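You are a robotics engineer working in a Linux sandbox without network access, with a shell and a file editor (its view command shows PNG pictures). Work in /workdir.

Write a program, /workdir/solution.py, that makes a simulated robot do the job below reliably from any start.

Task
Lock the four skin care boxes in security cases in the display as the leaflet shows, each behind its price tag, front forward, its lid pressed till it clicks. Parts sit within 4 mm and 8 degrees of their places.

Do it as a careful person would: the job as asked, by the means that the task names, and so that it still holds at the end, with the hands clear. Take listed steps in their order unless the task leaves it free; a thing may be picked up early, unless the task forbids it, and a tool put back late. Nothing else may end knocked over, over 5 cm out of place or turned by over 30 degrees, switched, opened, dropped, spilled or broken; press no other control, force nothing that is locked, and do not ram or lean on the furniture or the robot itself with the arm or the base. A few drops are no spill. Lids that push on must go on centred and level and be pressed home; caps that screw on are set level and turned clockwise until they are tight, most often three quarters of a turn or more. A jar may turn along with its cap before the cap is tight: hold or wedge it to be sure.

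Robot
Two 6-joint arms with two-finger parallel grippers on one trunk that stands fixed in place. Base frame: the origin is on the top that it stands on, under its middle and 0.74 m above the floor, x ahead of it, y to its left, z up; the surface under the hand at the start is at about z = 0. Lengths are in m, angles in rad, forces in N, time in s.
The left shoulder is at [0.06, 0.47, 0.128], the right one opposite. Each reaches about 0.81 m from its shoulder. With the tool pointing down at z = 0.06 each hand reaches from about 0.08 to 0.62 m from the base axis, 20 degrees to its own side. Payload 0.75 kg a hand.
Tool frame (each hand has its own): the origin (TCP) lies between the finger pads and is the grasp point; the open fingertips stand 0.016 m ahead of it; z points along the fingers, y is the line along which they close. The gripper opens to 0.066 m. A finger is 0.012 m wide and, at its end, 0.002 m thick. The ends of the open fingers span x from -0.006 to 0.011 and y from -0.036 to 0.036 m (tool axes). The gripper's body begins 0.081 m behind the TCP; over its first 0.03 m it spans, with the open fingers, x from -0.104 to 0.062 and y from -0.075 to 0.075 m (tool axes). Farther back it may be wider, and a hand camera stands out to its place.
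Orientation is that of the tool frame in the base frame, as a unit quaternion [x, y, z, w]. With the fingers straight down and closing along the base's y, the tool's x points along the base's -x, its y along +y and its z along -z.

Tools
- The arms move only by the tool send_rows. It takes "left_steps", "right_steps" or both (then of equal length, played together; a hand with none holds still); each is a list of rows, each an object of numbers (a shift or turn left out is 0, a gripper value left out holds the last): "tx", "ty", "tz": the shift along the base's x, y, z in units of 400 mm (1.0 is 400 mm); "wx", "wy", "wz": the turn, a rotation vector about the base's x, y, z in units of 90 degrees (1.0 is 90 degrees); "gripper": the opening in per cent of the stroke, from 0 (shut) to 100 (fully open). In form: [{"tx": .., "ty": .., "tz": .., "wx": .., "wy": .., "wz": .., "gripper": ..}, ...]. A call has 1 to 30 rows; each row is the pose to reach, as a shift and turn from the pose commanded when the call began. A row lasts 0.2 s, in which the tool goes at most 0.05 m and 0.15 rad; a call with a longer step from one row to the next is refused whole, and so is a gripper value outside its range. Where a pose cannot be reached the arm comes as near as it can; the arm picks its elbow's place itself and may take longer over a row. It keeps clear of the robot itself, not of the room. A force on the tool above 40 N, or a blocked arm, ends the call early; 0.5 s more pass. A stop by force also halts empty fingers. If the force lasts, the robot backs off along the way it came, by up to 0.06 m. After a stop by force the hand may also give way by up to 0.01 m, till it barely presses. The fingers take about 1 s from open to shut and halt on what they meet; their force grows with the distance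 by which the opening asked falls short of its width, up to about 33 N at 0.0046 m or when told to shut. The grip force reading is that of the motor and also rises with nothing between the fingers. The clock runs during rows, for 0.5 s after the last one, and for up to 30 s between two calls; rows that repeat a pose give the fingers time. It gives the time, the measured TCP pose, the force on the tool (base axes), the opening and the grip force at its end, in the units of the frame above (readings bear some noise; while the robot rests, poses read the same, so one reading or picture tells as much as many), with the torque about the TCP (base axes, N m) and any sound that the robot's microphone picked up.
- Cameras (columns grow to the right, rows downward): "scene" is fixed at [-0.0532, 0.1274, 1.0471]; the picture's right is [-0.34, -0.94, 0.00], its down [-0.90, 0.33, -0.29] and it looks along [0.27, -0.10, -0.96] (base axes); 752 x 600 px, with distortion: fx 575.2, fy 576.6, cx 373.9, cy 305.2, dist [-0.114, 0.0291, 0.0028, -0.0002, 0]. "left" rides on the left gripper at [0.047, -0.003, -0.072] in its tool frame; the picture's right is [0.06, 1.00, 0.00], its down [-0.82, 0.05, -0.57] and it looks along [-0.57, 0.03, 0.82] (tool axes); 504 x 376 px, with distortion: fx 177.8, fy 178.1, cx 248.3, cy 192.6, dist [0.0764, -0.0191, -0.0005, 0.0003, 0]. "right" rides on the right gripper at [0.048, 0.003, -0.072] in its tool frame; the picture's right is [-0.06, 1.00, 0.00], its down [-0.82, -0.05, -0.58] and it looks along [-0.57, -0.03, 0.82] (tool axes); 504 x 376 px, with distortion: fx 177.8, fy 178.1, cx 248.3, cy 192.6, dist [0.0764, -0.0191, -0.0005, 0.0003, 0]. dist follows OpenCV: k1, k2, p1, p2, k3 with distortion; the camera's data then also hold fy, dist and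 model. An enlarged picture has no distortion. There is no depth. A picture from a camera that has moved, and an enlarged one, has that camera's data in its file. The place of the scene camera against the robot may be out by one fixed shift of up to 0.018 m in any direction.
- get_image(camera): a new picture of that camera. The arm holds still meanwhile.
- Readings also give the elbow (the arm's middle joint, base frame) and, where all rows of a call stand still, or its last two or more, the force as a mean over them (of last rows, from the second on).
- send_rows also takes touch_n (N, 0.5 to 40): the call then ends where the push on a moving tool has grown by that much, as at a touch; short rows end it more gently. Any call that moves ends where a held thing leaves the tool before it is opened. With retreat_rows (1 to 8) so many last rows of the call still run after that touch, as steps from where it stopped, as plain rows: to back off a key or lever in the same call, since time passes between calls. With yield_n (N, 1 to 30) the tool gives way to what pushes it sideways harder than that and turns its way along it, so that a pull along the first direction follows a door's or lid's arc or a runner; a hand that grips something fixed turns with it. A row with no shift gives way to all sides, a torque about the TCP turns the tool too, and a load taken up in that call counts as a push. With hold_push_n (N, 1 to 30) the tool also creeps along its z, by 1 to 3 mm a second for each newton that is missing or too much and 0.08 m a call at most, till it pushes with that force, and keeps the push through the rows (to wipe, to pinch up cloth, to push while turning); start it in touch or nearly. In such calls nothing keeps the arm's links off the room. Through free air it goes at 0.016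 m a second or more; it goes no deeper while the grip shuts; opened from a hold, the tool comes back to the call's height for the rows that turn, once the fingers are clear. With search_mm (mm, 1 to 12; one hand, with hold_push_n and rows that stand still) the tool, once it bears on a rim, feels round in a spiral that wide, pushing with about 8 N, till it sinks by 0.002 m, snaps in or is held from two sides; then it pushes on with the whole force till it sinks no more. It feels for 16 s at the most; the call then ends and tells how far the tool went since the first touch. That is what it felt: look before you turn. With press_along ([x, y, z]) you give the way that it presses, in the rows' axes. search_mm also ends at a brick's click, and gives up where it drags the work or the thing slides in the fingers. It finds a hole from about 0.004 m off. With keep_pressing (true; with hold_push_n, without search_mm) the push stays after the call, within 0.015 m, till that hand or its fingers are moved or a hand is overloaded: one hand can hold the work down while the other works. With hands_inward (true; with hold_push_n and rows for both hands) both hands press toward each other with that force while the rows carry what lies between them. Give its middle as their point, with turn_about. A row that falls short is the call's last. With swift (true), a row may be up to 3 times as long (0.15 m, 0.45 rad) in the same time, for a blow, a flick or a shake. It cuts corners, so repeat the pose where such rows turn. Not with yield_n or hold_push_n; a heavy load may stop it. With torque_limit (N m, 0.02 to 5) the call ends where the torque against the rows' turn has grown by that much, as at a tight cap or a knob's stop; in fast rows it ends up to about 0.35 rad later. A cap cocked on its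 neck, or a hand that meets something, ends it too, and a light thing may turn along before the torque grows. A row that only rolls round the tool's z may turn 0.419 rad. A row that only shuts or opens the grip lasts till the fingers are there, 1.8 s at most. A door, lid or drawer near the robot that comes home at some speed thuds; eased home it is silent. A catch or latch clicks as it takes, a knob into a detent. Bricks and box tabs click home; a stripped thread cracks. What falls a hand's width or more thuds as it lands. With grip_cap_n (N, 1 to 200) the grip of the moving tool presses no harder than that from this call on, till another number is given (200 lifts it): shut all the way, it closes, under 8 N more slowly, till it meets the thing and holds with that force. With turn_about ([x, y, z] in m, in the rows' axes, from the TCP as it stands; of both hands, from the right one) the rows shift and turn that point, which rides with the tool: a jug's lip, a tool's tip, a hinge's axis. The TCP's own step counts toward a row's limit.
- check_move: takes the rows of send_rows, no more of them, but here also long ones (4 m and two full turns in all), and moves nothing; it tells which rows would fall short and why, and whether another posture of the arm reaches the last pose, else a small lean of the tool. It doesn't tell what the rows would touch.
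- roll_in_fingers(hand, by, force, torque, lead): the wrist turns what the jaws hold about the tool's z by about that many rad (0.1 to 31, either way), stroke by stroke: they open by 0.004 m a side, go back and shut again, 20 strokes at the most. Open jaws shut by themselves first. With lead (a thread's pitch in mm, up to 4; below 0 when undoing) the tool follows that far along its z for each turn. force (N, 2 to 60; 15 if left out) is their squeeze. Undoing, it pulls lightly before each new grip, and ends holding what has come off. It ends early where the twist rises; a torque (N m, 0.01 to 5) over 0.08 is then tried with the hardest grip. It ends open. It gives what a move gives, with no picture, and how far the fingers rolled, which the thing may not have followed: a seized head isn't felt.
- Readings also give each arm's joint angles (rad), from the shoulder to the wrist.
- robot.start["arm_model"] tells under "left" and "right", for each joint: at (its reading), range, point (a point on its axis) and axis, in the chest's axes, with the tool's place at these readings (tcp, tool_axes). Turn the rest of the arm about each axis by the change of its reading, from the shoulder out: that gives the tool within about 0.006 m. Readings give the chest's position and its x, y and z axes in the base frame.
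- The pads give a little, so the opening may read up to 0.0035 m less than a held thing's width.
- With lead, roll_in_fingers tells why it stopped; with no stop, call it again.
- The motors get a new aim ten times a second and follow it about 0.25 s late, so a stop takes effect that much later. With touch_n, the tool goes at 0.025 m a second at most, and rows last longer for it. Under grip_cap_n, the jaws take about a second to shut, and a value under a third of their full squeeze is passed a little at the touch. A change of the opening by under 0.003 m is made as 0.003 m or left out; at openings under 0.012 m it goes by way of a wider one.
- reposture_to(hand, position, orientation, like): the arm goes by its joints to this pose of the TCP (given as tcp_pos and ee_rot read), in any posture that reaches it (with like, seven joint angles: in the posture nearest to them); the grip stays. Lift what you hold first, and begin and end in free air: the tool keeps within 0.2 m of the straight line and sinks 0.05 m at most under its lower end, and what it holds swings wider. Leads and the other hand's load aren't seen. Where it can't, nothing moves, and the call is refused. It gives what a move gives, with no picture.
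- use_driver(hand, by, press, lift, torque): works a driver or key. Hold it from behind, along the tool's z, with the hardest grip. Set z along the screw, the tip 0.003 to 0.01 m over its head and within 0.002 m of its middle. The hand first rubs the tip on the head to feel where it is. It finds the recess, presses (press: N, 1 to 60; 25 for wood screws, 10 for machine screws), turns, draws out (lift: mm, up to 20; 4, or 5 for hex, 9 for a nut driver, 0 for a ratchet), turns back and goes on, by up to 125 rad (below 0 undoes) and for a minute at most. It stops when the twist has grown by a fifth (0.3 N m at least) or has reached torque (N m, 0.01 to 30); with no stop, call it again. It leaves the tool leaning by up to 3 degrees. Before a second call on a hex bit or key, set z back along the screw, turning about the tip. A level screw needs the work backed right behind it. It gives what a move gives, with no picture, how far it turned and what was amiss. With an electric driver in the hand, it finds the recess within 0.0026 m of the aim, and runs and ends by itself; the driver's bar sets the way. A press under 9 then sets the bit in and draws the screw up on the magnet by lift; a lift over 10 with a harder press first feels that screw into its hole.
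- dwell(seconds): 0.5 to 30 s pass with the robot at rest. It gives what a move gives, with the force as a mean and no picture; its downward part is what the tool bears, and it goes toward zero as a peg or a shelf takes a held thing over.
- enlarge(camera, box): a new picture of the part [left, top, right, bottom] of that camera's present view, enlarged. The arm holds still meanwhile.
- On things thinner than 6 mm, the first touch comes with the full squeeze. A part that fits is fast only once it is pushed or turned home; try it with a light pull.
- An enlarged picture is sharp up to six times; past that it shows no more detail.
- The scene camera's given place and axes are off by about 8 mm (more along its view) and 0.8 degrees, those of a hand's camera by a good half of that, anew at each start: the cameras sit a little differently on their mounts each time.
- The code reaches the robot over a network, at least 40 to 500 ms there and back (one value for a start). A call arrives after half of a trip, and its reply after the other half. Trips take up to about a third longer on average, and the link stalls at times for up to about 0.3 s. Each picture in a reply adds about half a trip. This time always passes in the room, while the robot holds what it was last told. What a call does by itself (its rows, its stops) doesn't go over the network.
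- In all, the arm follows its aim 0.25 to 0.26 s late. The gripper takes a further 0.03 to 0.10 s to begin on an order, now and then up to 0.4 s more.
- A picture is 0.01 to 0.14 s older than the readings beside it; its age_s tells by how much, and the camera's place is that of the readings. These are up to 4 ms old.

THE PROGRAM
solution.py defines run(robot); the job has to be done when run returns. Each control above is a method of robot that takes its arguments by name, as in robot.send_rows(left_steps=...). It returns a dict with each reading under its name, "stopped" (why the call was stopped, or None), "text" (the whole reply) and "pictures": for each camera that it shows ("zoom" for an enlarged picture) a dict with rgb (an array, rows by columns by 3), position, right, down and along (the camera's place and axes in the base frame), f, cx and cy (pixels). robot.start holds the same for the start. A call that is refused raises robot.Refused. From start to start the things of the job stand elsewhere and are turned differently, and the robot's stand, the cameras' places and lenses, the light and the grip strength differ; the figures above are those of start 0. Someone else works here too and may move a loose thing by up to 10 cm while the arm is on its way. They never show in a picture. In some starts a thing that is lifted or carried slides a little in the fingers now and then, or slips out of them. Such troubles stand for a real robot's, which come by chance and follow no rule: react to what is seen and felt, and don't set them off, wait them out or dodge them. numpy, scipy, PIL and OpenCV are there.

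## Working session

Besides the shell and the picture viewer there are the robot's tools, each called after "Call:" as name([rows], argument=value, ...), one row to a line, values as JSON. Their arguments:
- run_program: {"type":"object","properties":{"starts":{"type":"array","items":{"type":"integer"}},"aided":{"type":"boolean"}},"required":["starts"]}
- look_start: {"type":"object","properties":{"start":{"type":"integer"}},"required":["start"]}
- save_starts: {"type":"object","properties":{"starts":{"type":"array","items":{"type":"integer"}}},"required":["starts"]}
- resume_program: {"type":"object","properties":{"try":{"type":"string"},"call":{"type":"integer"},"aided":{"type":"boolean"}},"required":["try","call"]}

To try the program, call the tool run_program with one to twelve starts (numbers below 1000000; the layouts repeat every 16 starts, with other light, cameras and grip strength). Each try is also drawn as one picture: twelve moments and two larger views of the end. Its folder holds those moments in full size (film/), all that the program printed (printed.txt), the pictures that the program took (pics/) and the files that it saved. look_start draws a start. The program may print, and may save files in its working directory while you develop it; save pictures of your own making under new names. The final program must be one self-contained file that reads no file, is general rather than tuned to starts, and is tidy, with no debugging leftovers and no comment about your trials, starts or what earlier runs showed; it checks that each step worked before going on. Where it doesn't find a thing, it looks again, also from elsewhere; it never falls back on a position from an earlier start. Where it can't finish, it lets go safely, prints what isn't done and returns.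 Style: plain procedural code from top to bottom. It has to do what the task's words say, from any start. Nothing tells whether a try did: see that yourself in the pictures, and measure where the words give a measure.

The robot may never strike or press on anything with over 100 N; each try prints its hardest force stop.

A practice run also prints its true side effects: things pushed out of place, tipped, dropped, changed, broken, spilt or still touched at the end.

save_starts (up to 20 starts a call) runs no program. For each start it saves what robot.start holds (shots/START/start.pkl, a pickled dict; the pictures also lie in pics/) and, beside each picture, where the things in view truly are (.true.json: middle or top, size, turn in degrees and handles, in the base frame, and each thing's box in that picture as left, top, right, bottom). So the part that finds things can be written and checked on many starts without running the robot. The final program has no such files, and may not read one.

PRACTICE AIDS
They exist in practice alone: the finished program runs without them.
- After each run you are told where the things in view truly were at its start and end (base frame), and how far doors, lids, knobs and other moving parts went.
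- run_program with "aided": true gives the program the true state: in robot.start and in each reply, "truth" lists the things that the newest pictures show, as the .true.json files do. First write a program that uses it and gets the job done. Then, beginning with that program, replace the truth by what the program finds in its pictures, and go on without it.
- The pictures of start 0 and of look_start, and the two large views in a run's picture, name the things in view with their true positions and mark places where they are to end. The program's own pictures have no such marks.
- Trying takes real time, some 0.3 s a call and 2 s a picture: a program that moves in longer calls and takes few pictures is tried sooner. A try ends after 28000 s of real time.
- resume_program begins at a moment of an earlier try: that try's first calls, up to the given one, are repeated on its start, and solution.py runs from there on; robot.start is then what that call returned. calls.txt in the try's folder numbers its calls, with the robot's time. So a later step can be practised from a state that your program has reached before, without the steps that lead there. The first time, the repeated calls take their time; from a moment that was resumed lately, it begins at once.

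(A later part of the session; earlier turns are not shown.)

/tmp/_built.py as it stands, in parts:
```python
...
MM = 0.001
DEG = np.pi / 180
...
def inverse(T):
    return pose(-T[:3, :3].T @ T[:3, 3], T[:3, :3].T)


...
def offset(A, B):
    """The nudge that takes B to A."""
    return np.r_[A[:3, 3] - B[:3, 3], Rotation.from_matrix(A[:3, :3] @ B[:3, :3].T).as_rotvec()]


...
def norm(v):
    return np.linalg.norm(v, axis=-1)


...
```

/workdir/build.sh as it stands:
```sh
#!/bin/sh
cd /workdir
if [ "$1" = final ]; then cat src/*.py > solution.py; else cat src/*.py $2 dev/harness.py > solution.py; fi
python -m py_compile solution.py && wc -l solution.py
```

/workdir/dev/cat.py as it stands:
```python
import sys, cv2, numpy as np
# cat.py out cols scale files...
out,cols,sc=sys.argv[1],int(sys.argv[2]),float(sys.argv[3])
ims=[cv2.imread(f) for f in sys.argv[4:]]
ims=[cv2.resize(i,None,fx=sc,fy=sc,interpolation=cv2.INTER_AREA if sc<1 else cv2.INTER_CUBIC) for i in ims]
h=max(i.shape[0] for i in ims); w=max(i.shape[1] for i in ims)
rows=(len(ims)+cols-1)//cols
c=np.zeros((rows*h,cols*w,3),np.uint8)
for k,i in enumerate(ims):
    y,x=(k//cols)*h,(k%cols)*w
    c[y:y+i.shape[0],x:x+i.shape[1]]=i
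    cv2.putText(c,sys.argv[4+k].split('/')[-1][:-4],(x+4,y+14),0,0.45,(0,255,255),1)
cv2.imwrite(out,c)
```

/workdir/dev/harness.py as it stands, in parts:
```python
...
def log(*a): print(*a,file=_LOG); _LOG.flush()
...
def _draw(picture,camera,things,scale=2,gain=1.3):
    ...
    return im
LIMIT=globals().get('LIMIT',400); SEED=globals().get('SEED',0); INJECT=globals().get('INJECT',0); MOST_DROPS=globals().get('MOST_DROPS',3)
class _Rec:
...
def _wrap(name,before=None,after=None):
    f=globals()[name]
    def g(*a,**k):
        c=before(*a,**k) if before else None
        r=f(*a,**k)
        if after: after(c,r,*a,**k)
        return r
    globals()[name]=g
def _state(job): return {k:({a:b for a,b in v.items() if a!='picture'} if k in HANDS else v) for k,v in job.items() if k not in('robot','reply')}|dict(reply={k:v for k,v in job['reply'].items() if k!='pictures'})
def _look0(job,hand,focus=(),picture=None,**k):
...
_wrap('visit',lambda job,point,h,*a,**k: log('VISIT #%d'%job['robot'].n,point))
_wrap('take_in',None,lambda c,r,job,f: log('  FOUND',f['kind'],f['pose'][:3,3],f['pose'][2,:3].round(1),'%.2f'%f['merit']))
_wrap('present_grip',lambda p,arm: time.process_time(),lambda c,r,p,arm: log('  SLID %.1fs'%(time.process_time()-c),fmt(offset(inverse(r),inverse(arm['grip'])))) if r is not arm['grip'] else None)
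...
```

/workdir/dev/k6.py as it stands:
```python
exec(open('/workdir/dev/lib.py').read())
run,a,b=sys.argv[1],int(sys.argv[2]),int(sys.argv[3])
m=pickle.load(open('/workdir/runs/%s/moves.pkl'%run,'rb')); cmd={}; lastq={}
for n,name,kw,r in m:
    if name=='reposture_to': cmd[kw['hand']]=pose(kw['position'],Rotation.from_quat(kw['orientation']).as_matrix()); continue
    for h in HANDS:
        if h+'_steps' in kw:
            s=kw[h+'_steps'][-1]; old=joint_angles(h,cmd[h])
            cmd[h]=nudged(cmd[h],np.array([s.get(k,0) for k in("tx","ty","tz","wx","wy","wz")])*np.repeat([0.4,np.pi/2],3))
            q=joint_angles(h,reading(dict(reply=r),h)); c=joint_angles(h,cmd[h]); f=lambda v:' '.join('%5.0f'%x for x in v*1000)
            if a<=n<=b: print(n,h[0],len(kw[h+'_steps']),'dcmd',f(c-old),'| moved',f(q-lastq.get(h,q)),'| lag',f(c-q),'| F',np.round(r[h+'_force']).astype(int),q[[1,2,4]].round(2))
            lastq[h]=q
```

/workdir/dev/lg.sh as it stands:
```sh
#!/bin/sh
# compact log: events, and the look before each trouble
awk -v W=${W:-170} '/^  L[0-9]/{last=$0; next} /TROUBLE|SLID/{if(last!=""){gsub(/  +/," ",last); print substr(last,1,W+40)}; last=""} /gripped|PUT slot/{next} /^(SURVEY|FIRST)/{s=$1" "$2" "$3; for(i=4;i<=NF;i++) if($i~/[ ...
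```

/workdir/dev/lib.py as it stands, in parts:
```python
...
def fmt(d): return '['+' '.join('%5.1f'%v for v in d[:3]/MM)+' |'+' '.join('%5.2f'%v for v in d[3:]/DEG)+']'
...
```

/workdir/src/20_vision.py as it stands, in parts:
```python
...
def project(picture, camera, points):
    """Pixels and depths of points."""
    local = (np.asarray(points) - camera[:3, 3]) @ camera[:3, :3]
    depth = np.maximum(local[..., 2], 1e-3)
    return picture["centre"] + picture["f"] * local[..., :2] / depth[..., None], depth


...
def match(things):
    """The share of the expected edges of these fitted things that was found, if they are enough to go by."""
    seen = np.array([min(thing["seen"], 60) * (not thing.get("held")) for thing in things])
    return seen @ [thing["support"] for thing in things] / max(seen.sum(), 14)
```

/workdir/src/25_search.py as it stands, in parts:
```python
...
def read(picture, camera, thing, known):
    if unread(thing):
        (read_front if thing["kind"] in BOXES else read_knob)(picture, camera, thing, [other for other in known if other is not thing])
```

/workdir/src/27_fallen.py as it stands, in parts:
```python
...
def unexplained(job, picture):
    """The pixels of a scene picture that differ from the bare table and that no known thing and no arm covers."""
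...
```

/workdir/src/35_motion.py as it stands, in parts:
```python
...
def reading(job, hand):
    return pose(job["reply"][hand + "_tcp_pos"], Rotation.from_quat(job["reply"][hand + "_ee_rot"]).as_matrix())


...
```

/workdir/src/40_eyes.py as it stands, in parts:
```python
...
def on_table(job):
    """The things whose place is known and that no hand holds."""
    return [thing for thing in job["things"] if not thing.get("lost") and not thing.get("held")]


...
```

```bash
cd /workdir && python - <<'EOF'
s=open('dev/harness.py').read()
a=s.index("_wrap('take_in'"); b=s.index("\n",a)
s=s[:a]+'''_NAMES={'tall case':'tall security case','wide case':'wide security case','tall lid':'tall lock lid','wide lid':'wide lock lid'}
def _err(R,f):
    same=[u for u in R.truth or [] if u['name']==_NAMES.get(f['kind'],f['kind']+' box')]
    u=min(same,key=lambda u:norm(f['pose'][:3,3]-u['centre']),default=None)
    return '' if u is None else 'err%s/%s'%(np.round((f['pose'][:3,3]-u['centre'])/MM).astype(int),u.get('tilt',0))
def _f(R,f): return 'm%.2f z%.0f t%.0f%s %s'%(f['merit'],f['pose'][2,3]/MM,np.degrees(np.arccos(np.clip(f['pose'][2,2],-1,1))),'a'*bool(f.get('aslant')),_err(R,f))
_wrap('take_in',None,lambda c,r,job,t,f: log('  FOUND',f['kind'],f['pose'][:3,3],_f(job['robot'],f),'slot',t['slot']))
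_K=[0]
def _crop(P,cam,things,c,s):
    uv,dp=project(P,cam,c); r=int(0.075*P['f']/dp*s)
    return cv2.resize(cv2.getRectSubPix(_draw(P,cam,things,s,1.4),(2*r,2*r),tuple(map(float,uv*s))),(300,300),interpolation=cv2.INTER_AREA)
def _fits1(c,fits,job,picture,kind,enough):
    R=job['robot']; _K[0]+=1; os.makedirs('finds',exist_ok=True)
    log('  FITS%d %s %.0fs'%(_K[0],kind,time.process_time()-c),' | '.join(_f(R,f) for f in fits[:3]))
    cv2.imwrite('finds/%02d_scene.jpg'%_K[0],np.where(unexplained(job,picture)[...,None]>0,np.uint8([255,0,255]),np.clip(picture['rgb']*1.3,0,255).astype(np.uint8)[:,:,::-1]))
    if fits: cv2.imwrite('finds/%02d_fit.jpg'%_K[0],_crop(fits[0]['zoom'],job['scene']['pose'],fits[:1]+on_table(job),fits[0]['pose'][:3,3],1))
_wrap('fits_in_scene',lambda *a: time.process_time(),_fits1)
def _cross1(c,f,job,picture,camera,guess):
    log('    cross',_f(job['robot'],guess),'->',_f(job['robot'],f)); c=f['merit']
    if c>_K[-1]*(len(_K)>1): cv2.imwrite('finds/%02d_hand.jpg'%_K[0],_crop(picture,camera['pose'],[f]+on_table(job),f['pose'][:3,3],3)); _K[1:]=[c]
_wrap('cross_checked',None,_cross1)
_wrap('examine',lambda *a: _K.__delitem__(slice(1,None)))'''+s[b:]
s=s.replace("if k not in('robot','reply')}","if k not in('robot','reply','bare')}").replace("globals().get('LIMIT',400)","globals().get('LIMIT',700)")
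open('dev/harness.py','w').write(s)
EOF
printf '\n\nINJECT=0.3; MOST_DROPS=2\n' > dev/x_inj.py; ./build.sh dev dev/x_inj.py
```

```text
2089 solution.py
```

Call:
run_program(starts=[32], aided=true)

```text
start 32: the program ran to its end; ended at 1007 s after 566 calls; force stops 0; side effects: none; picture: runs/018_start32/film.png
truly, at the start (base frame, m): tall security case middle [0.379, 0.322, 0.043], turned -42.0 degrees; serum box middle [0.135, -0.181, 0.049], turned -103.0 degrees; wide security case middle [0.374, 0.198, 0.025], turned -44.0 degrees; night cream box middle [0.425, -0.262, 0.031], turned -73.0 degrees; wide security case middle [0.389, -0.042, 0.025], turned -119.0 degrees; day cream box middle [0.337, 0.099, 0.031], turned 111.0 degrees; tall security case middle [0.242, -0.235, 0.043], turned -109.0 degrees; sun fluid box middle [0.276, 0.419, 0.049], turned 160.0 degrees; tall lock lid middle [0.068, 0.194, 0.017], turned -19.0 degrees; wide lock lid middle [0.203, 0.341, 0.017], turned -88.0 degrees; wide lock lid middle [0.069, -0.291, 0.017], turned -51.0 degrees; tall lock lid middle [0.27, -0.435, 0.017], turned -136.0 degrees; security case leaflet middle [0.576, 0.099, 0.133], turned -89.0 degrees
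truly, at the end (base frame, m): tall security case middle [0.214, 0.127, 0.051], turned -90.0 degrees; serum box middle [0.214, 0.128, 0.061], turned -90.0 degrees; wide security case middle [0.215, -0.033, 0.033], turned -90.0 degrees; night cream box middle [0.215, 0.054, 0.043], turned -90.0 degrees; wide security case middle [0.216, 0.054, 0.033], turned -90.0 degrees; day cream box middle [0.214, -0.032, 0.043], turned -90.0 degrees; tall security case middle [0.216, -0.107, 0.051], turned 0.0 degrees; sun fluid box middle [0.217, -0.106, 0.061], turned -90.0 degrees; tall lock lid middle [0.214, 0.127, 0.103], turned -90.0 degrees; wide lock lid middle [0.216, 0.054, 0.067], turned 90.0 degrees; wide lock lid middle [0.215, -0.033, 0.067], turned -90.0 degrees; tall lock lid middle [0.216, -0.107, 0.103], turned 0.0 degrees; shelf divider middle [0.285, -0.85, 0.037], turned -90.0 degrees; shelf divider middle [0.285, -0.892, 0.037], turned -90.0 degrees; shelf divider middle [0.285, -0.934, 0.037], turned -90.0 degrees; shelf ticket middle [0.21, -1.022, 0.03], turned -90.0 degrees
All four boxes are locked in their cases.
4 troubles ['the left arm fell short: injected: the held thing left the t', 'the serum does not go in', 'the right arm fell short: injected: the held thing left the ', 'the tall lid slid in the fingers']
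```

```bash
cd /workdir; dev/lg.sh 018_start32; ls runs/018_start32/finds
```

```text
FIRST d(214,10,13) s(134,-182,49) []
PICK #11 t=6 wide case [ 0.389 -0.043  0.025] right tilt -0 cost 1.3 slot 1 
SURVEY #34 0.2s []
PICK #36 t=47 wide case [0.374 0.199 0.025] left tilt -0 cost 1.8 slot 2 
SURVEY #58 0.2s []
PICK #60 t=81 tall case [0.379 0.322 0.043] left tilt -0 cost 0.0 slot 0 
PICK #76 t=101 tall case [ 0.242 -0.237  0.043] right tilt 0 cost 0.0 slot 3 
PICK #93 t=129 night cream [ 0.426 -0.264  0.031] right tilt 0 cost 0.2 slot 1 read
PICK #109 t=148 day cream [0.336 0.1   0.03 ] left tilt -0 cost 0.4 slot 2 read
  INJECT drop in row 10 of 30
   #118 t=172 send_rows STOPPED injected: the held thing left the tool 
 L035 #115 t=165 l ok 0.1s arm[ 0.0 -0.2 -0.4 |-0.02 -0.09 0.07] d:0.42/41 dc:0.99/56 tl:0.88/7
  TROUBLE the left arm fell short: injected: the held thing left the tool
  FITS1 day cream 1s m1.00 z31 t0 err[-1  0  0]/0 | m0.44 z31 t0 err[-12  -3   0]/0 | m0.35 z20 t90 err[  1  -3 -11]/0
  FOUND day cream [0.308 0.061 0.031] m1.00 z31 t0 err[-1  0  0]/0 slot None
SURVEY #130 1.5s []
PICK #130 t=185 day cream [0.308 0.061 0.031] left tilt 0 cost 0.0 slot 2 read
PICK #147 t=212 serum [ 0.131 -0.182  0.049] right tilt -27 cost 2.0 slot 0 read
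 L047 #162 t=240 r ok 0.1s arm[ -0.0 0.1 -0.2 | 0.05 -0.12 -0.07] inhand[ 0.0 0.0 0.0 |-0.10 -0.00 -0.13] goal[ -0.2 0.6 83.3 | 0.08 -0.09 -0.51] d:0.85/39 sf:0.81/5 tl:1.00/52 tc:1.00/15 *s:0.98/59
  TROUBLE the serum does not go in
PICK #176 t=252 sun fluid [0.277 0.422 0.049] left tilt 0 cost 2.0 DETOUR [0.1   0.    0.049] read
PICK #190 t=283 sun fluid [0.099 0.001 0.049] right tilt 0 cost 0.0 slot 3 read
PICK #226 t=314 wide lid [ 0.068 -0.292  0.017] right tilt -0 cost 0.5 slot 2 
  INJECT drop in row 6 of 25
   #233 t=328 send_rows STOPPED injected: the held thing left the tool 
 L064 #230 t=322 r ok 0.0s arm[ 0.1 0.8 0.4 | 0.18 0.16 0.01] wl:0.86/80
  TROUBLE the right arm fell short: injected: the held thing left the tool
  FITS2 wide lid 9s m0.89 z21 t2a err[-2  0  4]/0 | m0.75 z17 t180 err[-2 -1  0]/0 | m0.72 z49 t150a err[-10   4  32]/0
VISIT #249 [ 0.069 -0.29   0.021]
    cross m0.89 z21 t2a err[-2  0  4]/0 -> m0.90 z17 t1a err[-2 -2  0]/0
    cross m0.75 z17 t180 err[-2 -1  0]/0 -> m0.87 z17 t180 err[-2 -3  0]/0
    cross m0.72 z49 t150a err[-10   4  32]/0 -> m0.82 z14 t177a err[-2 -2 -3]/0
    cross m0.69 z20 t144a err[-2 -1  3]/0 -> m0.55 z19 t149a err[-2 -1  2]/0
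    cross m0.66 z106 t126a err[-26  14  89]/0 -> m0.48 z196 t136a err[-47  31 179]/0
  FOUND wide lid [ 0.069 -0.292  0.017] m0.90 z17 t1a err[-2 -2  0]/0 slot None
SURVEY #253 9.6s []
PICK #257 t=361 wide lid [ 0.069 -0.292  0.017] right tilt -0 cost 0.4 slot 2 read
   #274 t=385 send_rows   heard: snap
  PRESS [ 3  1 22]* [-1 -1  6]
  FITS3 wide lid 27s m0.64 z67 t0 err[-1 -1  0]/0 | m0.59 z89 t3a err[-10  -1  22]/0 | m0.53 z56 t138a err[ -2   5 -11]/0
VISIT #294 [ 0.214 -0.034  0.067]
    cross m0.64 z67 t0 err[-1 -1  0]/0 -> m0.70 z67 t0 err[-1 -1  0]/0
    cross m0.59 z89 t3a err[-10  -1  22]/0 -> m0.64 z68 t0a err[-1 -1  1]/0
    cross m0.53 z56 t138a err[ -2   5 -11]/0 -> m0.45 z48 t138a err[  0   6 -19]/0
    cross m0.51 z58 t147a err[-3  5 -9]/0 -> m0.59 z53 t172a err[ -2   4 -14]/0
    cross m0.48 z40 t92a err[ -19 -475  -27]/0 -> m0.21 z129 t92a err[ -51 -443   62]/0
  FOUND wide lid [ 0.214 -0.034  0.067] m0.70 z67 t0 err[-1 -1  0]/0 slot 2
SURVEY #299 28.4s []
PICK #311 t=444 wide lid [0.202 0.342 0.017] left tilt -0 cost 1.4 slot 1 
   #334 t=475 send_rows   heard: snap
  PRESS [ 8  0 24]* [-3 -1  4]
PICK #348 t=478 tall lid [0.066 0.195 0.016] left tilt -0 cost 0.0 slot 0 
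   #369 t=504 send_rows   heard: snap
  PRESS [ 5  1 20] [10  0 36]* [-3  0  2]
  FITS4 wide lid 35s m0.65 z76 t145a err[-10  -8   9]/0 | m0.65 z76 t142a err[-10  -7   9]/0 | m0.65 z71 t2a err[-3 -1  4]/0
VISIT #386 [0.206 0.046 0.076]
    cross m0.65 z76 t145a err[-10  -8   9]/0 -> m0.43 z146 t142a err[-37 -13  79]/0
    cross m0.65 z76 t142a err[-10  -7   9]/0 -> m0.42 z55 t143a err[ -3  -5 -12]/0
    cross m0.65 z71 t2a err[-3 -1  4]/0 -> m0.75 z68 t1a err[-2 -1  1]/0
    cross m0.62 z77 t151a err[-10  -7  10]/0 -> m0.46 z50 t155a err[ -1  -4 -17]/0
    cross m0.61 z76 t158a err[-10  -9   9]/0 -> m0.48 z63 t152a err[-5 -9 -4]/0
  FOUND wide lid [ 0.213 -0.034  0.068] m0.75 z68 t1a err[-2 -1  1]/0 slot 2
  FITS5 wide lid 27s m0.63 z67 t0 err[-1  0  0]/0 | m0.58 z73 t4a err[-3 -1  6]/0 | m0.53 z75 t143a err[-10  14   8]/0
VISIT #397 [0.215 0.054 0.067]
    cross m0.63 z67 t0 err[-1  0  0]/0 -> m0.67 z67 t0 err[-2  0  0]/0
    cross m0.58 z73 t4a err[-3 -1  6]/0 -> m0.60 z68 t0a err[-1  0  1]/0
    cross m0.53 z75 t143a err[-10  14   8]/0 -> m0.40 z45 t148a err[  2  16 -22]/0
    cross m0.50 z67 t176a err[-2 -2  0]/0 -> m0.53 z65 t175a err[-2  0 -2]/0
    cross m0.50 z47 t91a err[ -25 -465  -20]/0 -> m0.21 z133 t91a err[ -55 -435   66]/0
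  FOUND wide lid [0.214 0.054 0.067] m0.67 z67 t0 err[-2  0  0]/0 slot 1
SURVEY #402 63.7s []
PICK #407 t=610 tall lid [ 0.27  -0.44   0.016] right tilt -0 cost 0.0 slot 3 
 L105 #424 t=631 r ok 0.2s arm[ 0.3 0.2 0.2 |-0.02 0.09 0.04] inhand[ -0.1 0.0 0.0 | 0.13 -0.30 0.14] goal[ 0.4 0.1 15.6 | 0.39 -0.16 0.03] d:0.74/108 s:1.00/4 sf:0.50/9 tl:0.82/36 wl:0.87/32 *tl:0.97/61
  SLID 0.5s [ -0.4   0.0  -0.7 |-0.20 12.71  0.17]
 L106 #426 t=633 r ok 0.5s arm[ 0.2 -0.3 -0.1 |-0.08 -0.00 0.07] inhand[ -0.4 0.0 -0.7 |-0.20 12.67 0.18] goal[ 0.7 1.7 11.0 |-11.30 -0.23 -0.15] d:0.76/109 s:1.00/4 sf:0.61/8 tl:0.89/36 wl:0.87/32 *tl:0.87/62
  TROUBLE the tall lid slid in the fingers
  FITS6 wide lid 39s m0.65 z76 t142a err[-10  -8   9]/0 | m0.65 z75 t134a err[-10  -9   8]/0 | m0.64 z76 t144a err[-10  -7   9]/0
VISIT #466 [0.206 0.046 0.076]
    cross m0.65 z76 t142a err[-10  -8   9]/0 -> m0.45 z146 t135a err[-36 -13  79]/0
    cross m0.65 z75 t134a err[-10  -9   8]/0 -> m0.43 z149 t130a err[-38 -14  82]/0
    cross m0.64 z76 t144a err[-10  -7   9]/0 -> m0.44 z155 t144a err[-40 -11  88]/0
    cross m0.62 z77 t153a err[-11  -8  10]/0 -> m0.45 z48 t156a err[  0  -6 -19]/0
    cross m0.60 z67 t0 err[-1 -1  0]/0 -> m0.78 z67 t0 err[-2 -1  0]/0
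  FOUND wide lid [ 0.213 -0.034  0.067] m0.78 z67 t0 err[-2 -1  0]/0 slot 2
  FITS7 wide lid 32s m0.63 z67 t0 err[-1  0  0]/0 | m0.57 z72 t4a err[-3 -1  5]/0 | m0.53 z75 t144a err[-10  14   8]/0
VISIT #477 [0.215 0.054 0.067]
    cross m0.63 z67 t0 err[-1  0  0]/0 -> m0.65 z67 t0 err[-1  0  0]/0
    cross m0.57 z72 t4a err[-3 -1  5]/0 -> m0.58 z67 t0a err[-1  0  0]/0
    cross m0.53 z75 t144a err[-10  14   8]/0 -> m0.40 z42 t153a err[  3  17 -25]/0
    cross m0.50 z42 t91a err[ -22 -469  -25]/0 -> m0.21 z128 t91a err[ -52 -439   61]/0
    cross m0.48 z73 t133a err[-9 15  6]/0 -> m0.37 z52 t135a err[  0  17 -15]/0
  FOUND wide lid [0.215 0.054 0.067] m0.65 z67 t0 err[-1  0  0]/0 slot 1
SURVEY #482 73.2s []
PICK #482 t=757 tall lid [ 0.344 -0.12   0.017] right tilt 0 cost 0.0 slot 3 
   #499 t=783 send_rows   heard: snap
  PRESS [ 3  1 20]* [2 0 7]
  FITS8 wide lid 41s m0.65 z76 t141a err[-10  -8   9]/0 | m0.65 z76 t143a err[-10  -7   9]/0 | m0.61 z67 t0 err[-1 -1  0]/0
VISIT #517 [0.206 0.046 0.076]
    cross m0.65 z76 t141a err[-10  -8   9]/0 -> m0.41 z144 t137a err[-35 -13  77]/0
    cross m0.65 z76 t143a err[-10  -7   9]/0 -> m0.41 z155 t144a err[-40 -11  88]/0
    cross m0.61 z67 t0 err[-1 -1  0]/0 -> m0.77 z67 t0 err[-2 -1  0]/0
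    cross m0.60 z76 t158a err[-10  -9   9]/0 -> m0.42 z49 t157a err[ -1  -6 -18]/0
    cross m0.60 z74 t136a err[-10  -7   7]/0 -> m0.38 z154 t134a err[-40 -11  87]/0
  FOUND wide lid [ 0.213 -0.034  0.067] m0.77 z67 t0 err[-2 -1  0]/0 slot 2
  FITS9 wide lid 31s m0.63 z67 t0 err[-1  0  0]/0 | m0.57 z72 t4a err[-3 -1  5]/0 | m0.53 z75 t148a err[-10  14   8]/0
VISIT #528 [0.215 0.054 0.067]
    cross m0.63 z67 t0 err[-1  0  0]/0 -> m0.66 z67 t0 err[-1  0  0]/0
    cross m0.57 z72 t4a err[-3 -1  5]/0 -> m0.59 z67 t0a err[-1  0  0]/0
    cross m0.53 z75 t148a err[-10  14   8]/0 -> m0.40 z44 t152a err[  2  17 -23]/0
    cross m0.49 z73 t133a err[-9 15  6]/0 -> m0.34 z52 t138a err[  0  17 -15]/0
    cross m0.48 z43 t91a err[ -23 -466  -24]/0 -> m0.20 z129 t91a err[ -54 -436   62]/0
  FOUND wide lid [0.215 0.054 0.067] m0.66 z67 t0 err[-1  0  0]/0 slot 1
SURVEY #533 74.6s []
  FITS10 wide lid 39s m0.65 z75 t140a err[-10  -9   8]/0 | m0.64 z76 t145a err[-10  -7   9]/0 | m0.63 z77 t148a err[-10  -8  10]/0
VISIT #544 [0.206 0.045 0.075]
    cross m0.65 z75 t140a err[-10  -9   8]/0 -> m0.41 z151 t136a err[-38 -16  84]/0
    cross m0.64 z76 t145a err[-10  -7   9]/0 -> m0.43 z155 t144a err[-40 -10  88]/0
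    cross m0.63 z77 t148a err[-10  -8  10]/0 -> m0.41 z146 t145a err[-36 -15  79]/0
    cross m0.61 z74 t137a err[-10  -7   7]/0 -> m0.38 z36 t132a err[  4  -4 -31]/0
    cross m0.60 z76 t158a err[-10  -9   9]/0 -> m0.45 z48 t158a err[  0  -6 -19]/0
  FITS11 wide lid 37s m0.63 z67 t0 err[-1  0  0]/0 | m0.61 z55 t133a err[ -2  -8 -12]/0 | m0.61 z57 t143a err[ -3  -5 -10]/0
VISIT #556 [0.215 0.054 0.067]
    cross m0.63 z67 t0 err[-1  0  0]/0 -> m0.66 z67 t0 err[-2  0  0]/0
    cross m0.61 z55 t133a err[ -2  -8 -12]/0 -> m0.31 z61 t133a err[-4 -8 -6]/0
    cross m0.61 z57 t143a err[ -3  -5 -10]/0 -> m0.32 z150 t149a err[-38  -4  83]/0
    cross m0.61 z58 t146a err[-3 -7 -9]/0 -> m0.30 z146 t147a err[-36  -7  79]/0
    cross m0.58 z73 t4a err[-3 -1  6]/0 -> m0.60 z68 t0a err[-1  0  1]/0
  FOUND wide lid [0.214 0.054 0.067] m0.66 z67 t0 err[-2  0  0]/0 slot 1
SURVEY #561 78.2s wl(213,-34,67)!missed []
VISIT #561 [ 0.213 -0.034  0.067]
01_fit.jpg
01_scene.jpg
02_fit.jpg
02_hand.jpg
02_scene.jpg
03_fit.jpg
03_hand.jpg
03_scene.jpg
04_fit.jpg
04_hand.jpg
04_scene.jpg
05_fit.jpg
05_hand.jpg
05_scene.jpg
06_fit.jpg
06_hand.jpg
06_scene.jpg
07_fit.jpg
07_hand.jpg
07_scene.jpg
08_fit.jpg
08_hand.jpg
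08_scene.jpg
09_fit.jpg
09_hand.jpg
09_scene.jpg
10_fit.jpg
10_hand.jpg
10_scene.jpg
11_fit.jpg
11_hand.jpg
11_scene.jpg
```

```bash
cd /workdir && grep -n -B7 -A0 "SURVEY #34\|SURVEY #58" runs/018_start32/log.txt | sed 's/  */ /g; s/arm\[[^]]*\]//; s/inhand\[[^]]*\]//' | cut -c1-200; grep -A14 "^PICK #147" runs/018_start32/log.txt | sed 's/  */ /g; s/arm\[[^]]*\]//; s/inhand\[[^]]*\]//' | cut -c1-200;  grep -B4 "FITS3\|FITS4" runs/018_start32/log.txt | sed 's/  */ /g; s/arm\[[^]]*\]//; s/inhand\[[^]]*\]//' | cut -c1-200; python dev/cat.py view/f1.png 4 1 runs/018_start32/finds/0[23]_fit.jpg runs/018_start32/finds/0[23]_hand.jpg; ls runs/018_start32/pics | wc -l
```

```text
7- L005 #17 t=23 r ok 0.1s  wc:0.53/31 wc:0.89/100
8- gripped 47.3 force 33
9- L006 #20 t=28 r ok 0.1s   goal[ -2.6 -2.3 30.8 |-0.05 0.47 0.18] d:0.69/180 dc:0.79/26 sf:1.00/23 wl:0.99/33 *wc:0.95/90
10- L007 #22 t=30 r ok 0.1s   goal[ -0.1 -0.2 21.6 |-0.20 0.24 0.03] d:0.65/192 dc:0.74/24 sf:1.00/21 wl:0.99/34 *wc:0.97/90
11- L008 #24 t=31 r ok 0.1s   goal[ 0.7 0.8 12.8 | 0.24 0.11 0.02] d:0.73/193 dc:0.77/24 sf:1.00/19 wl:0.97/35 *wc:0.97/37
12- L009 #28 t=35 r ok 0.1s  d:0.77/228 dc:0.74/26 sf:1.00/27 wl:1.00/32 wc:1.00/52
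13- PUT slot 1 [ 0.7 -0.1 0.1 | 0.00 0.00 0.17]
14:SURVEY #34 0.2s d(214,10,13) s(134,-182,49) nc(424,-264,31) dc(336,99,31) sf(275,421,49) tl(66,195,17) tl(269,-436,17) wl(68,-292,17) wl(202,341,17) wc(374,199,25) wc(215,54,33) tc(379,322,43) tc(2
--
17- L011 #40 t=56 l ok 0.1s  dc:1.00/13 wc:0.95/99 tc:1.00/9
18- gripped 47.3 force 33
19- L012 #43 t=62 l ok 0.3s   goal[ -0.7 0.8 28.2 | 0.45 0.14 -0.10] d:0.68/177 s:0.41/29 tl:0.69/25 tc:0.49/38 *wc:0.98/91
20- L013 #45 t=63 l ok 0.3s   goal[ -0.5 -0.7 24.7 | 0.04 -0.04 -0.40] d:0.63/193 s:0.35/29 tl:0.77/25 tc:0.59/38 *wc:0.98/91
21- L014 #47 t=65 l ok 0.2s   goal[ -0.5 0.4 10.7 | 0.18 -0.01 -0.26] d:0.76/194 tl:0.55/26 tc:0.54/22 *wc:1.00/38
22- L015 #51 t=69 l ok 0.1s  d:0.86/230 tl:0.68/24 wc:1.00/52 wc:1.00/12 tc:0.74/36
23- PUT slot 2 [ -0.1 1.0 0.0 |-0.00 0.00 -0.09]
24:SURVEY #58 0.2s d(214,10,13) s(134,-182,49) nc(424,-264,31) dc(336,99,31) sf(275,421,49) tl(66,195,17) tl(269,-436,17) wl(68,-292,17) wl(202,341,17) wc(214,-33,33) wc(215,54,33) tc(379,322,43) tc(2
PICK #147 t=212 serum [ 0.131 -0.182 0.049] right tilt -27 cost 2.0 slot 0 read
 L042 #151 t=227 r ok 0.2s  d:0.53/112 s:1.00/66 nc:0.83/11 dc:0.53/13 sf:0.77/15 tl:0.87/10 wl:0.71/15
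 L043 #153 t=228 r ok 0.2s  d:0.53/118 s:1.00/57 nc:0.83/11 dc:0.61/13 sf:0.71/15 tl:0.85/10 wl:0.76/15
 L044 #155 t=230 r ok 0.4s  d:0.68/64 s:0.97/72 nc:0.78/11 dc:0.35/19 sf:0.65/13 tl:0.68/12 wl:0.69/15
 gripped 33.0 force 33
 L045 #158 t=237 r ok 0.1s   goal[ 0.5 2.2 100.1 |-0.42 -0.31 0.29] d:0.82/37 tl:1.00/51 tc:0.86/14 *s:0.98/59
 L046 #160 t=238 r ok 0.1s   goal[ -0.1 -0.2 85.1 |-0.55 -0.23 -0.70] d:0.87/40 sf:0.78/6 tl:1.00/52 tc:1.00/15 *s:0.98/59
 L047 #162 t=240 r ok 0.1s   goal[ -0.2 0.6 83.3 | 0.08 -0.09 -0.51] d:0.85/39 sf:0.81/5 tl:1.00/52 tc:1.00/15 *s:0.98/59
 TROUBLE the serum does not go in
 L048 #165 t=242 r ok 0.1s   goal[ 0.8 -0.3 87.6 |-0.57 -0.15 -0.52] d:0.87/38 sf:0.84/6 tl:1.00/51 tc:1.00/14 *s:1.00/59
 L049 #167 t=244 r ok 0.1s   goal[ 0.5 0.5 96.8 |-0.17 0.29 0.09] d:0.84/36 tl:1.00/50 tc:1.00/15 *s:0.97/59
 L050 #169 t=245 r ok 0.1s   goal[ 0.7 -0.5 87.4 |-0.09 0.06 0.17] d:0.86/39 sf:1.00/4 tl:1.00/51 tc:1.00/14 *s:0.98/59
 L051 #171 t=247 r ok 0.1s   goal[ 1.2 -0.7 78.1 |-0.25 -0.12 -0.20] d:0.90/41 sf:0.84/6 tl:1.00/52 tc:1.00/14 *s:0.97/59
 L052 #175 t=252 r ok 0.1s  d:0.92/51 s:0.68/54 sf:1.00/24 tl:1.00/55 wl:1.00/30 tc:1.00/20
 PUT slot 0 [ -0.7 0.0 -0.0 |-0.00 -0.00 -0.58]
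 #274 t=385 send_rows heard: snap
 PRESS [ 3 1 22]* [-1 -1 6]
 L073 #278 t=388 r ok 0.1s  d:0.84/129 s:0.74/31 nc:0.81/28 tl:1.00/18 wl:0.73/82 wc:1.00/26 tc:1.00/12
 PUT slot 2 [ -0.3 0.9 0.0 | 0.00 0.00 0.17]
 FITS3 wide lid 27s m0.64 z67 t0 err[-1 -1 0]/0 | m0.59 z89 t3a err[-10 -1 22]/0 | m0.53 z56 t138a err[ -2 5 -11]/0
--
 #369 t=504 send_rows heard: snap
 PRESS [ 5 1 20] [10 0 36]* [-3 0 2]
 L095 #373 t=508 l ok 0.1s  d:0.85/117 sf:0.92/19 tl:0.74/68 tl:0.97/17 wl:0.52/32 tc:1.00/10
 PUT slot 0 [ -0.9 0.3 -0.0 |-0.00 0.00 -0.14]
 FITS4 wide lid 35s m0.65 z76 t145a err[-10 -8 9]/0 | m0.65 z76 t142a err[-10 -7 9]/0 | m0.65 z71 t2a err[-3 -1 4]/0
462
```

View /workdir/view/f1.png

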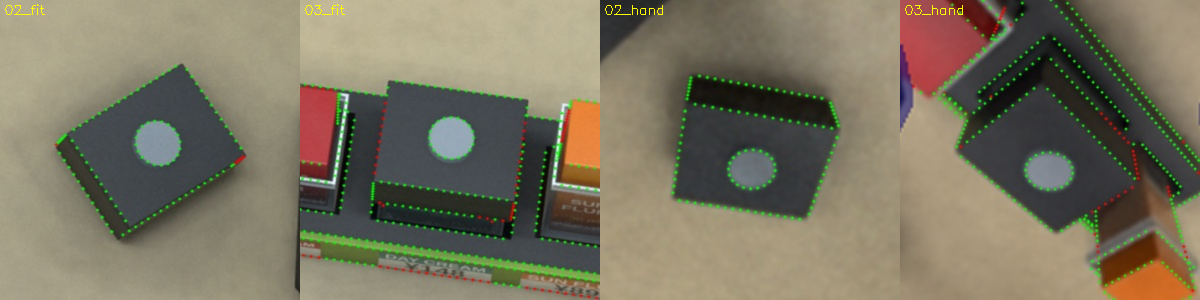

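```bash
cd /workdir && python dev/k6.py runs/018_start32 158 171 2>&1 | cut -c1-200 | head -24; python - <<'EOF'
import glob,re,collections
import numpy as np
rows=[]
for f in glob.glob('/workdir/runs/01[458]_*/log.txt'):
    for l in open(f):
        if re.match(r'  L\d+ .* ok ',l):
            for m in re.finditer(r' ([a-z]+):([\d.]+)/(\d+)',l):
                rows.append((f.split('/')[-2],l.split()[0],m.group(1),float(m.group(2)),int(m.group(3))))
print(len(rows))
print([r for r in rows if r[3]<0.36 and r[4]>12 and r[2]!='d'][:60])
EOF
python dev/cat.py view/f1.png 2 0.8 runs/018_start32/looks/047.jpg runs/018_start32/looks/051.jpg
```

```text
Traceback (most recent call last):
  File "/workdir/dev/k6.py", line 3, in <module>
    m=pickle.load(open('/workdir/runs/%s/moves.pkl'%run,'rb')); cmd={}; lastq={}
                  ~~~~^^^^^^^^^^^^^^^^^^^^^^^^^^^^^^^^^^^^^^^
FileNotFoundError: [Errno 2] No such file or directory: '/workdir/runs/runs/018_start32/moves.pkl'
6013
[('015_start36', 'L003', 'tc', 0.34, 18), ('015_start36', 'L069', 'sf', 0.25, 13), ('015_start37', 'L016', 'dc', 0.35, 13), ('014_start35', 'L077', 'wl', 0.26, 13), ('015_start40', 'L028', 'nc', 0.28, 19), ('015_start40', 'L045', 'dc', 0.27, 13), ('015_start40', 'L046', 'dc', 0.22, 16), ('015_start40', 'L065', 'nc', 0.32, 22), ('015_start40', 'L077', 's', 0.35, 19), ('018_start32', 'L004', 'tc', 0.1, 13), ('018_start32', 'L013', 's', 0.35, 29), ('018_start32', 'L044', 'dc', 0.35, 19), ('018_start32', 'L069', 'sf', 0.14, 13), ('018_start32', 'L089', 'wl', 0.16, 13), ('018_start32', 'L102', 'wl', 0.33, 20), ('018_start32', 'L116', 'wl', 0.33, 17), ('014_start34', 'L101', 'wl', 0.1, 16), ('014_start34', 'L102', 'wl', 0.24, 40), ('014_start34', 'L103', 'wl', 0.24, 40), ('014_start34', 'L104', 'wl', 0.34, 39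), ('014_start34', 'L105', 'wl', 0.29, 45), ('014_start34', 'L130', 'tc', 0.09, 21), ('014_start34', 'L130', 's', 0.02, 24), ('014_start34', 'L131', 'sf', 0.0, 21), ('014_start34', 'L132', 'sf', 0.01, 21), ('014_start34', 'L133', 'sf', 0.01, 17), ('014_start34', 'L134', 'sf', 0.13, 29), ('014_start34', 'L134', 'tc', 0.18, 23), ('014_start34', 'L134', 's', 0.01, 47), ('014_start34', 'L135', 'tc', 0.13, 29), ('014_start34', 'L135', 's', 0.02, 47), ('014_start34', 'L136', 'tl', 0.04, 43), ('014_start34', 'L138', 's', 0.03, 20), ('014_start34', 'L139', 's', 0.03, 39), ('014_start34', 'L140', 'tc', 0.12, 29), ('014_start34', 'L141', 'tl', 0.2, 24), ('014_start34', 'L141', 'tc', 0.0, 35), ('014_start34', 'L142', 'sf', 0.01, 28), ('014_start34', 'L142', 'tc', 0.28, 20), ('014_start33', 'L037', 'dc', 0.21, 16), ('014_start33', 'L038', 'dc', 0.24, 16), ('015_start41', 'L027', 'tc', 0.13, 20), ('015_start41', 'L028', 'tc', 0.17, 22), ('014_start32', 'L004', 'tc', 0.19, 14), ('014_start32', 'L048', 'dc', 0.3, 18), ('014_start32', 'L052', 's', 0.18, 56), ('014_start32', 'L052', 'wl', 0.01, 29), ('014_start32', 'L052', 'tc', 0.07, 21), ('014_start32', 'L053', 's', 0.07, 29), ('014_start32', 'L053', 'tc', 0.16, 22), ('014_start32', 'L054', 'tc', 0.12, 29), ('014_start32', 'L057', 'tc', 0.0, 19), ('014_start32', 'L059', 'tc', 0.01, 13), ('014_start32', 'L060', 'tl', 0.26, 33), ('014_start32', 'L061', 'tc', 0.09, 13), ('014_start32', 'L070', 'tc', 0.12, 29), ('014_start32', 'L071', 'sf', 0.14, 18), ('014_start32', 'L071', 'tc', 0.07, 29), ('014_start32', 'L073', 'sf', 0.16, 16), ('014_start32', 'L073', 'tc', 0.0, 22)]
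```

View /workdir/view/f1.png

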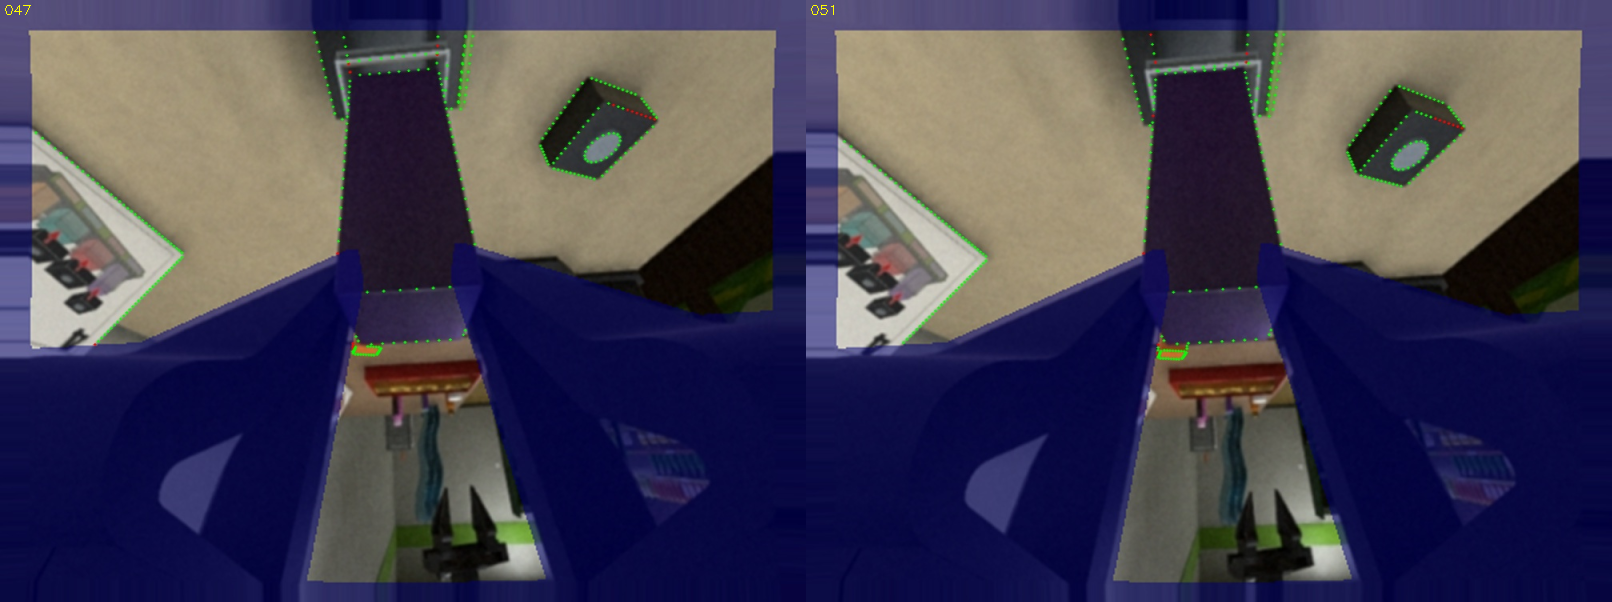

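```bash
cd /workdir && python dev/k6.py 018_start32 157 171 2>&1 | cut -c1-200 | head -24
```

```text
157 r 19 dcmd   -50   974 -1766   130   766  -281 | moved   -51  1026 -1771   128   768  -280 | lag    -3   -48     0     4    -4    -5 | F [ 3 11  2] [0.66 0.72 1.26]
159 r 3 dcmd    -2   -33    99     7   -72    -3 | moved     0   -22    88     1   -62    -0 | lag    -5   -59    11    10   -15    -8 | F [ 3 11  2] [0.64 0.81 1.2 ]
161 r 4 dcmd     0    -1    16     1   -15     0 | moved    -3    -9    25    10   -23    -8 | lag    -2   -50     2     1    -7    -0 | F [ 1  2 -2] [0.63 0.83 1.18]
163 r 1 dcmd     0     0     0     0     0     0 | moved     0    -2     3    -1    -3     2 | lag    -2   -49    -1     2    -4    -2 | F [ 1  3 -2] [0.63 0.84 1.18]
164 r 3 dcmd     0    53   -56    -3    45     7 | moved    -0    15   -43    -7    40     5 | lag    -2   -10   -15     6     1     0 | F [-2 -9 -4] [0.65 0.79 1.22]
166 r 6 dcmd    -5   -37   -25    12    22   -17 | moved    -4     3   -34    12    24    -9 | lag    -3   -50    -5     5    -2    -7 | F [ 3 11  2] [0.65 0.76 1.24]
168 r 3 dcmd     2   -17    63    -5   -50    -1 | moved    -0   -13    55     3   -42    -8 | lag    -0   -54     3    -3   -10    -0 | F [ 3 11  2] [0.64 0.82 1.2 ]
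170 r 4 dcmd    -0    -1    35     1   -31    -6 | moved     0    -7    42    -1   -36    -3 | lag    -0   -49    -5    -1    -5    -3 | F [ 4 10  2] [0.63 0.86 1.16]
```

```bash
cd /workdir && python - <<'EOF'
import sys; sys.path.insert(0,'dev')
from lib import *
m=pickle.load(open('runs/018_start32/moves.pkl','rb'))
print(set(x[1] for x in m))
out=[]
for a,b in zip(m,m[1:]):
    if b[1]=='get_image' and b[2]['camera']!='scene':
        h=b[2]['camera']; d=offset(reading(dict(reply=b[3]),h),reading(dict(reply=a[3]),h)); out.append((norm(d[:3])/MM,norm(d[3:])/DEG,b[3]['clock']-a[3]['clock'],b[0]))
o=np.array(out); print(len(o),np.percentile(o[:,:3],[10,50,90,99],axis=0)); print([x for x in o if 155<x[3]<172])
EOF
```

```text
{'reposture_to', 'send_rows'}Traceback (most recent call last):
  File "<stdin>", line 9, in <module>
IndexError: too many indices for array: array is 1-dimensional, but 2 were indexed
```

```bash
cd /workdir && python - <<'EOF'
import sys; sys.path.insert(0,'dev')
from lib import *
m=pickle.load(open('runs/018_start32/moves.pkl','rb')); M={x[0]:x for x in m}
st=pickle.load(open('runs/018_start32/state_end.pkl','rb'))
import re
rel={'left':[],'right':[]}
for l in open('runs/018_start32/log.txt'):
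    g=re.match(r'  L(\d+) #(\d+) ',l)
    if g and int(g.group(1))>2:
        s,hand,P,_,_=pickle.load(open('runs/018_start32/looks/%s.pkl'%g.group(1),'rb')); job=pickle.loads(s)
        rel[hand].append((int(g.group(2)),inverse(reading(job,hand))@P['given']))
for h in rel:
    ref=rel[h][len(rel[h])//2][1]; D=np.array([offset(T,ref) for n,T in rel[h]]); D-=np.median(D,axis=0)
    print(h,np.percentile(norm(D[:,:3])/MM,[50,90,99]),np.percentile(norm(D[:,3:])/DEG,[50,90,99]))
    for (n,T),d in zip(rel[h],D):
        if 155<n<172: print(n,fmt(d))
EOF
grep -n "get_image" runs/018_start32/calls.txt | head -3; ls runs/018_start32/pics | sed -n 100,104p; cat runs/018_start32/pics/$(ls runs/018_start32/pics | grep right.json | sed -n 20p) | head -c 900
```

```text
left [0.459 2.002 2.903] [0.102 0.236 0.304]
right [0.463 1.626 2.059] [0.105 0.24  0.308]
158 [ -0.3  -0.2   0.4 |-0.00 -0.01 -0.07]
160 [  0.2  -0.4   0.2 |-0.06 -0.09 -0.03]
162 [  0.1   0.2   0.6 | 0.08 -0.09 -0.02]
165 [  0.0  -0.1   0.8 |-0.10 -0.04 -0.08]
167 [ -0.1   0.1   0.5 |-0.08 -0.01 -0.08]
169 [ -0.2  -0.2   0.1 | 0.02  0.03 -0.07]
171 [ -0.2  -0.3   0.5 |-0.01 -0.00 -0.10]
3:3 6.3 s get_image
13:13 19.5 s get_image
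15:15 21.5 s get_image
151_zoom.png
152_zoom.json
152_zoom.png
153_zoom.json
153_zoom.png
{"position": [0.2066, 0.012, 0.1869], "right": [-0.9962, 0.0846, 0.0218], "down": [0.0795, 0.774, 0.6283], "along": [0.0363, 0.6276, -0.7776], "f": 177.8, "cx": 248.3, "cy": 192.6, "fy": 178.1, "dist": [0.0764, -0.0191, -0.0005, 0.0003, 0], "model": "radial", "age_s": 0.098}
```

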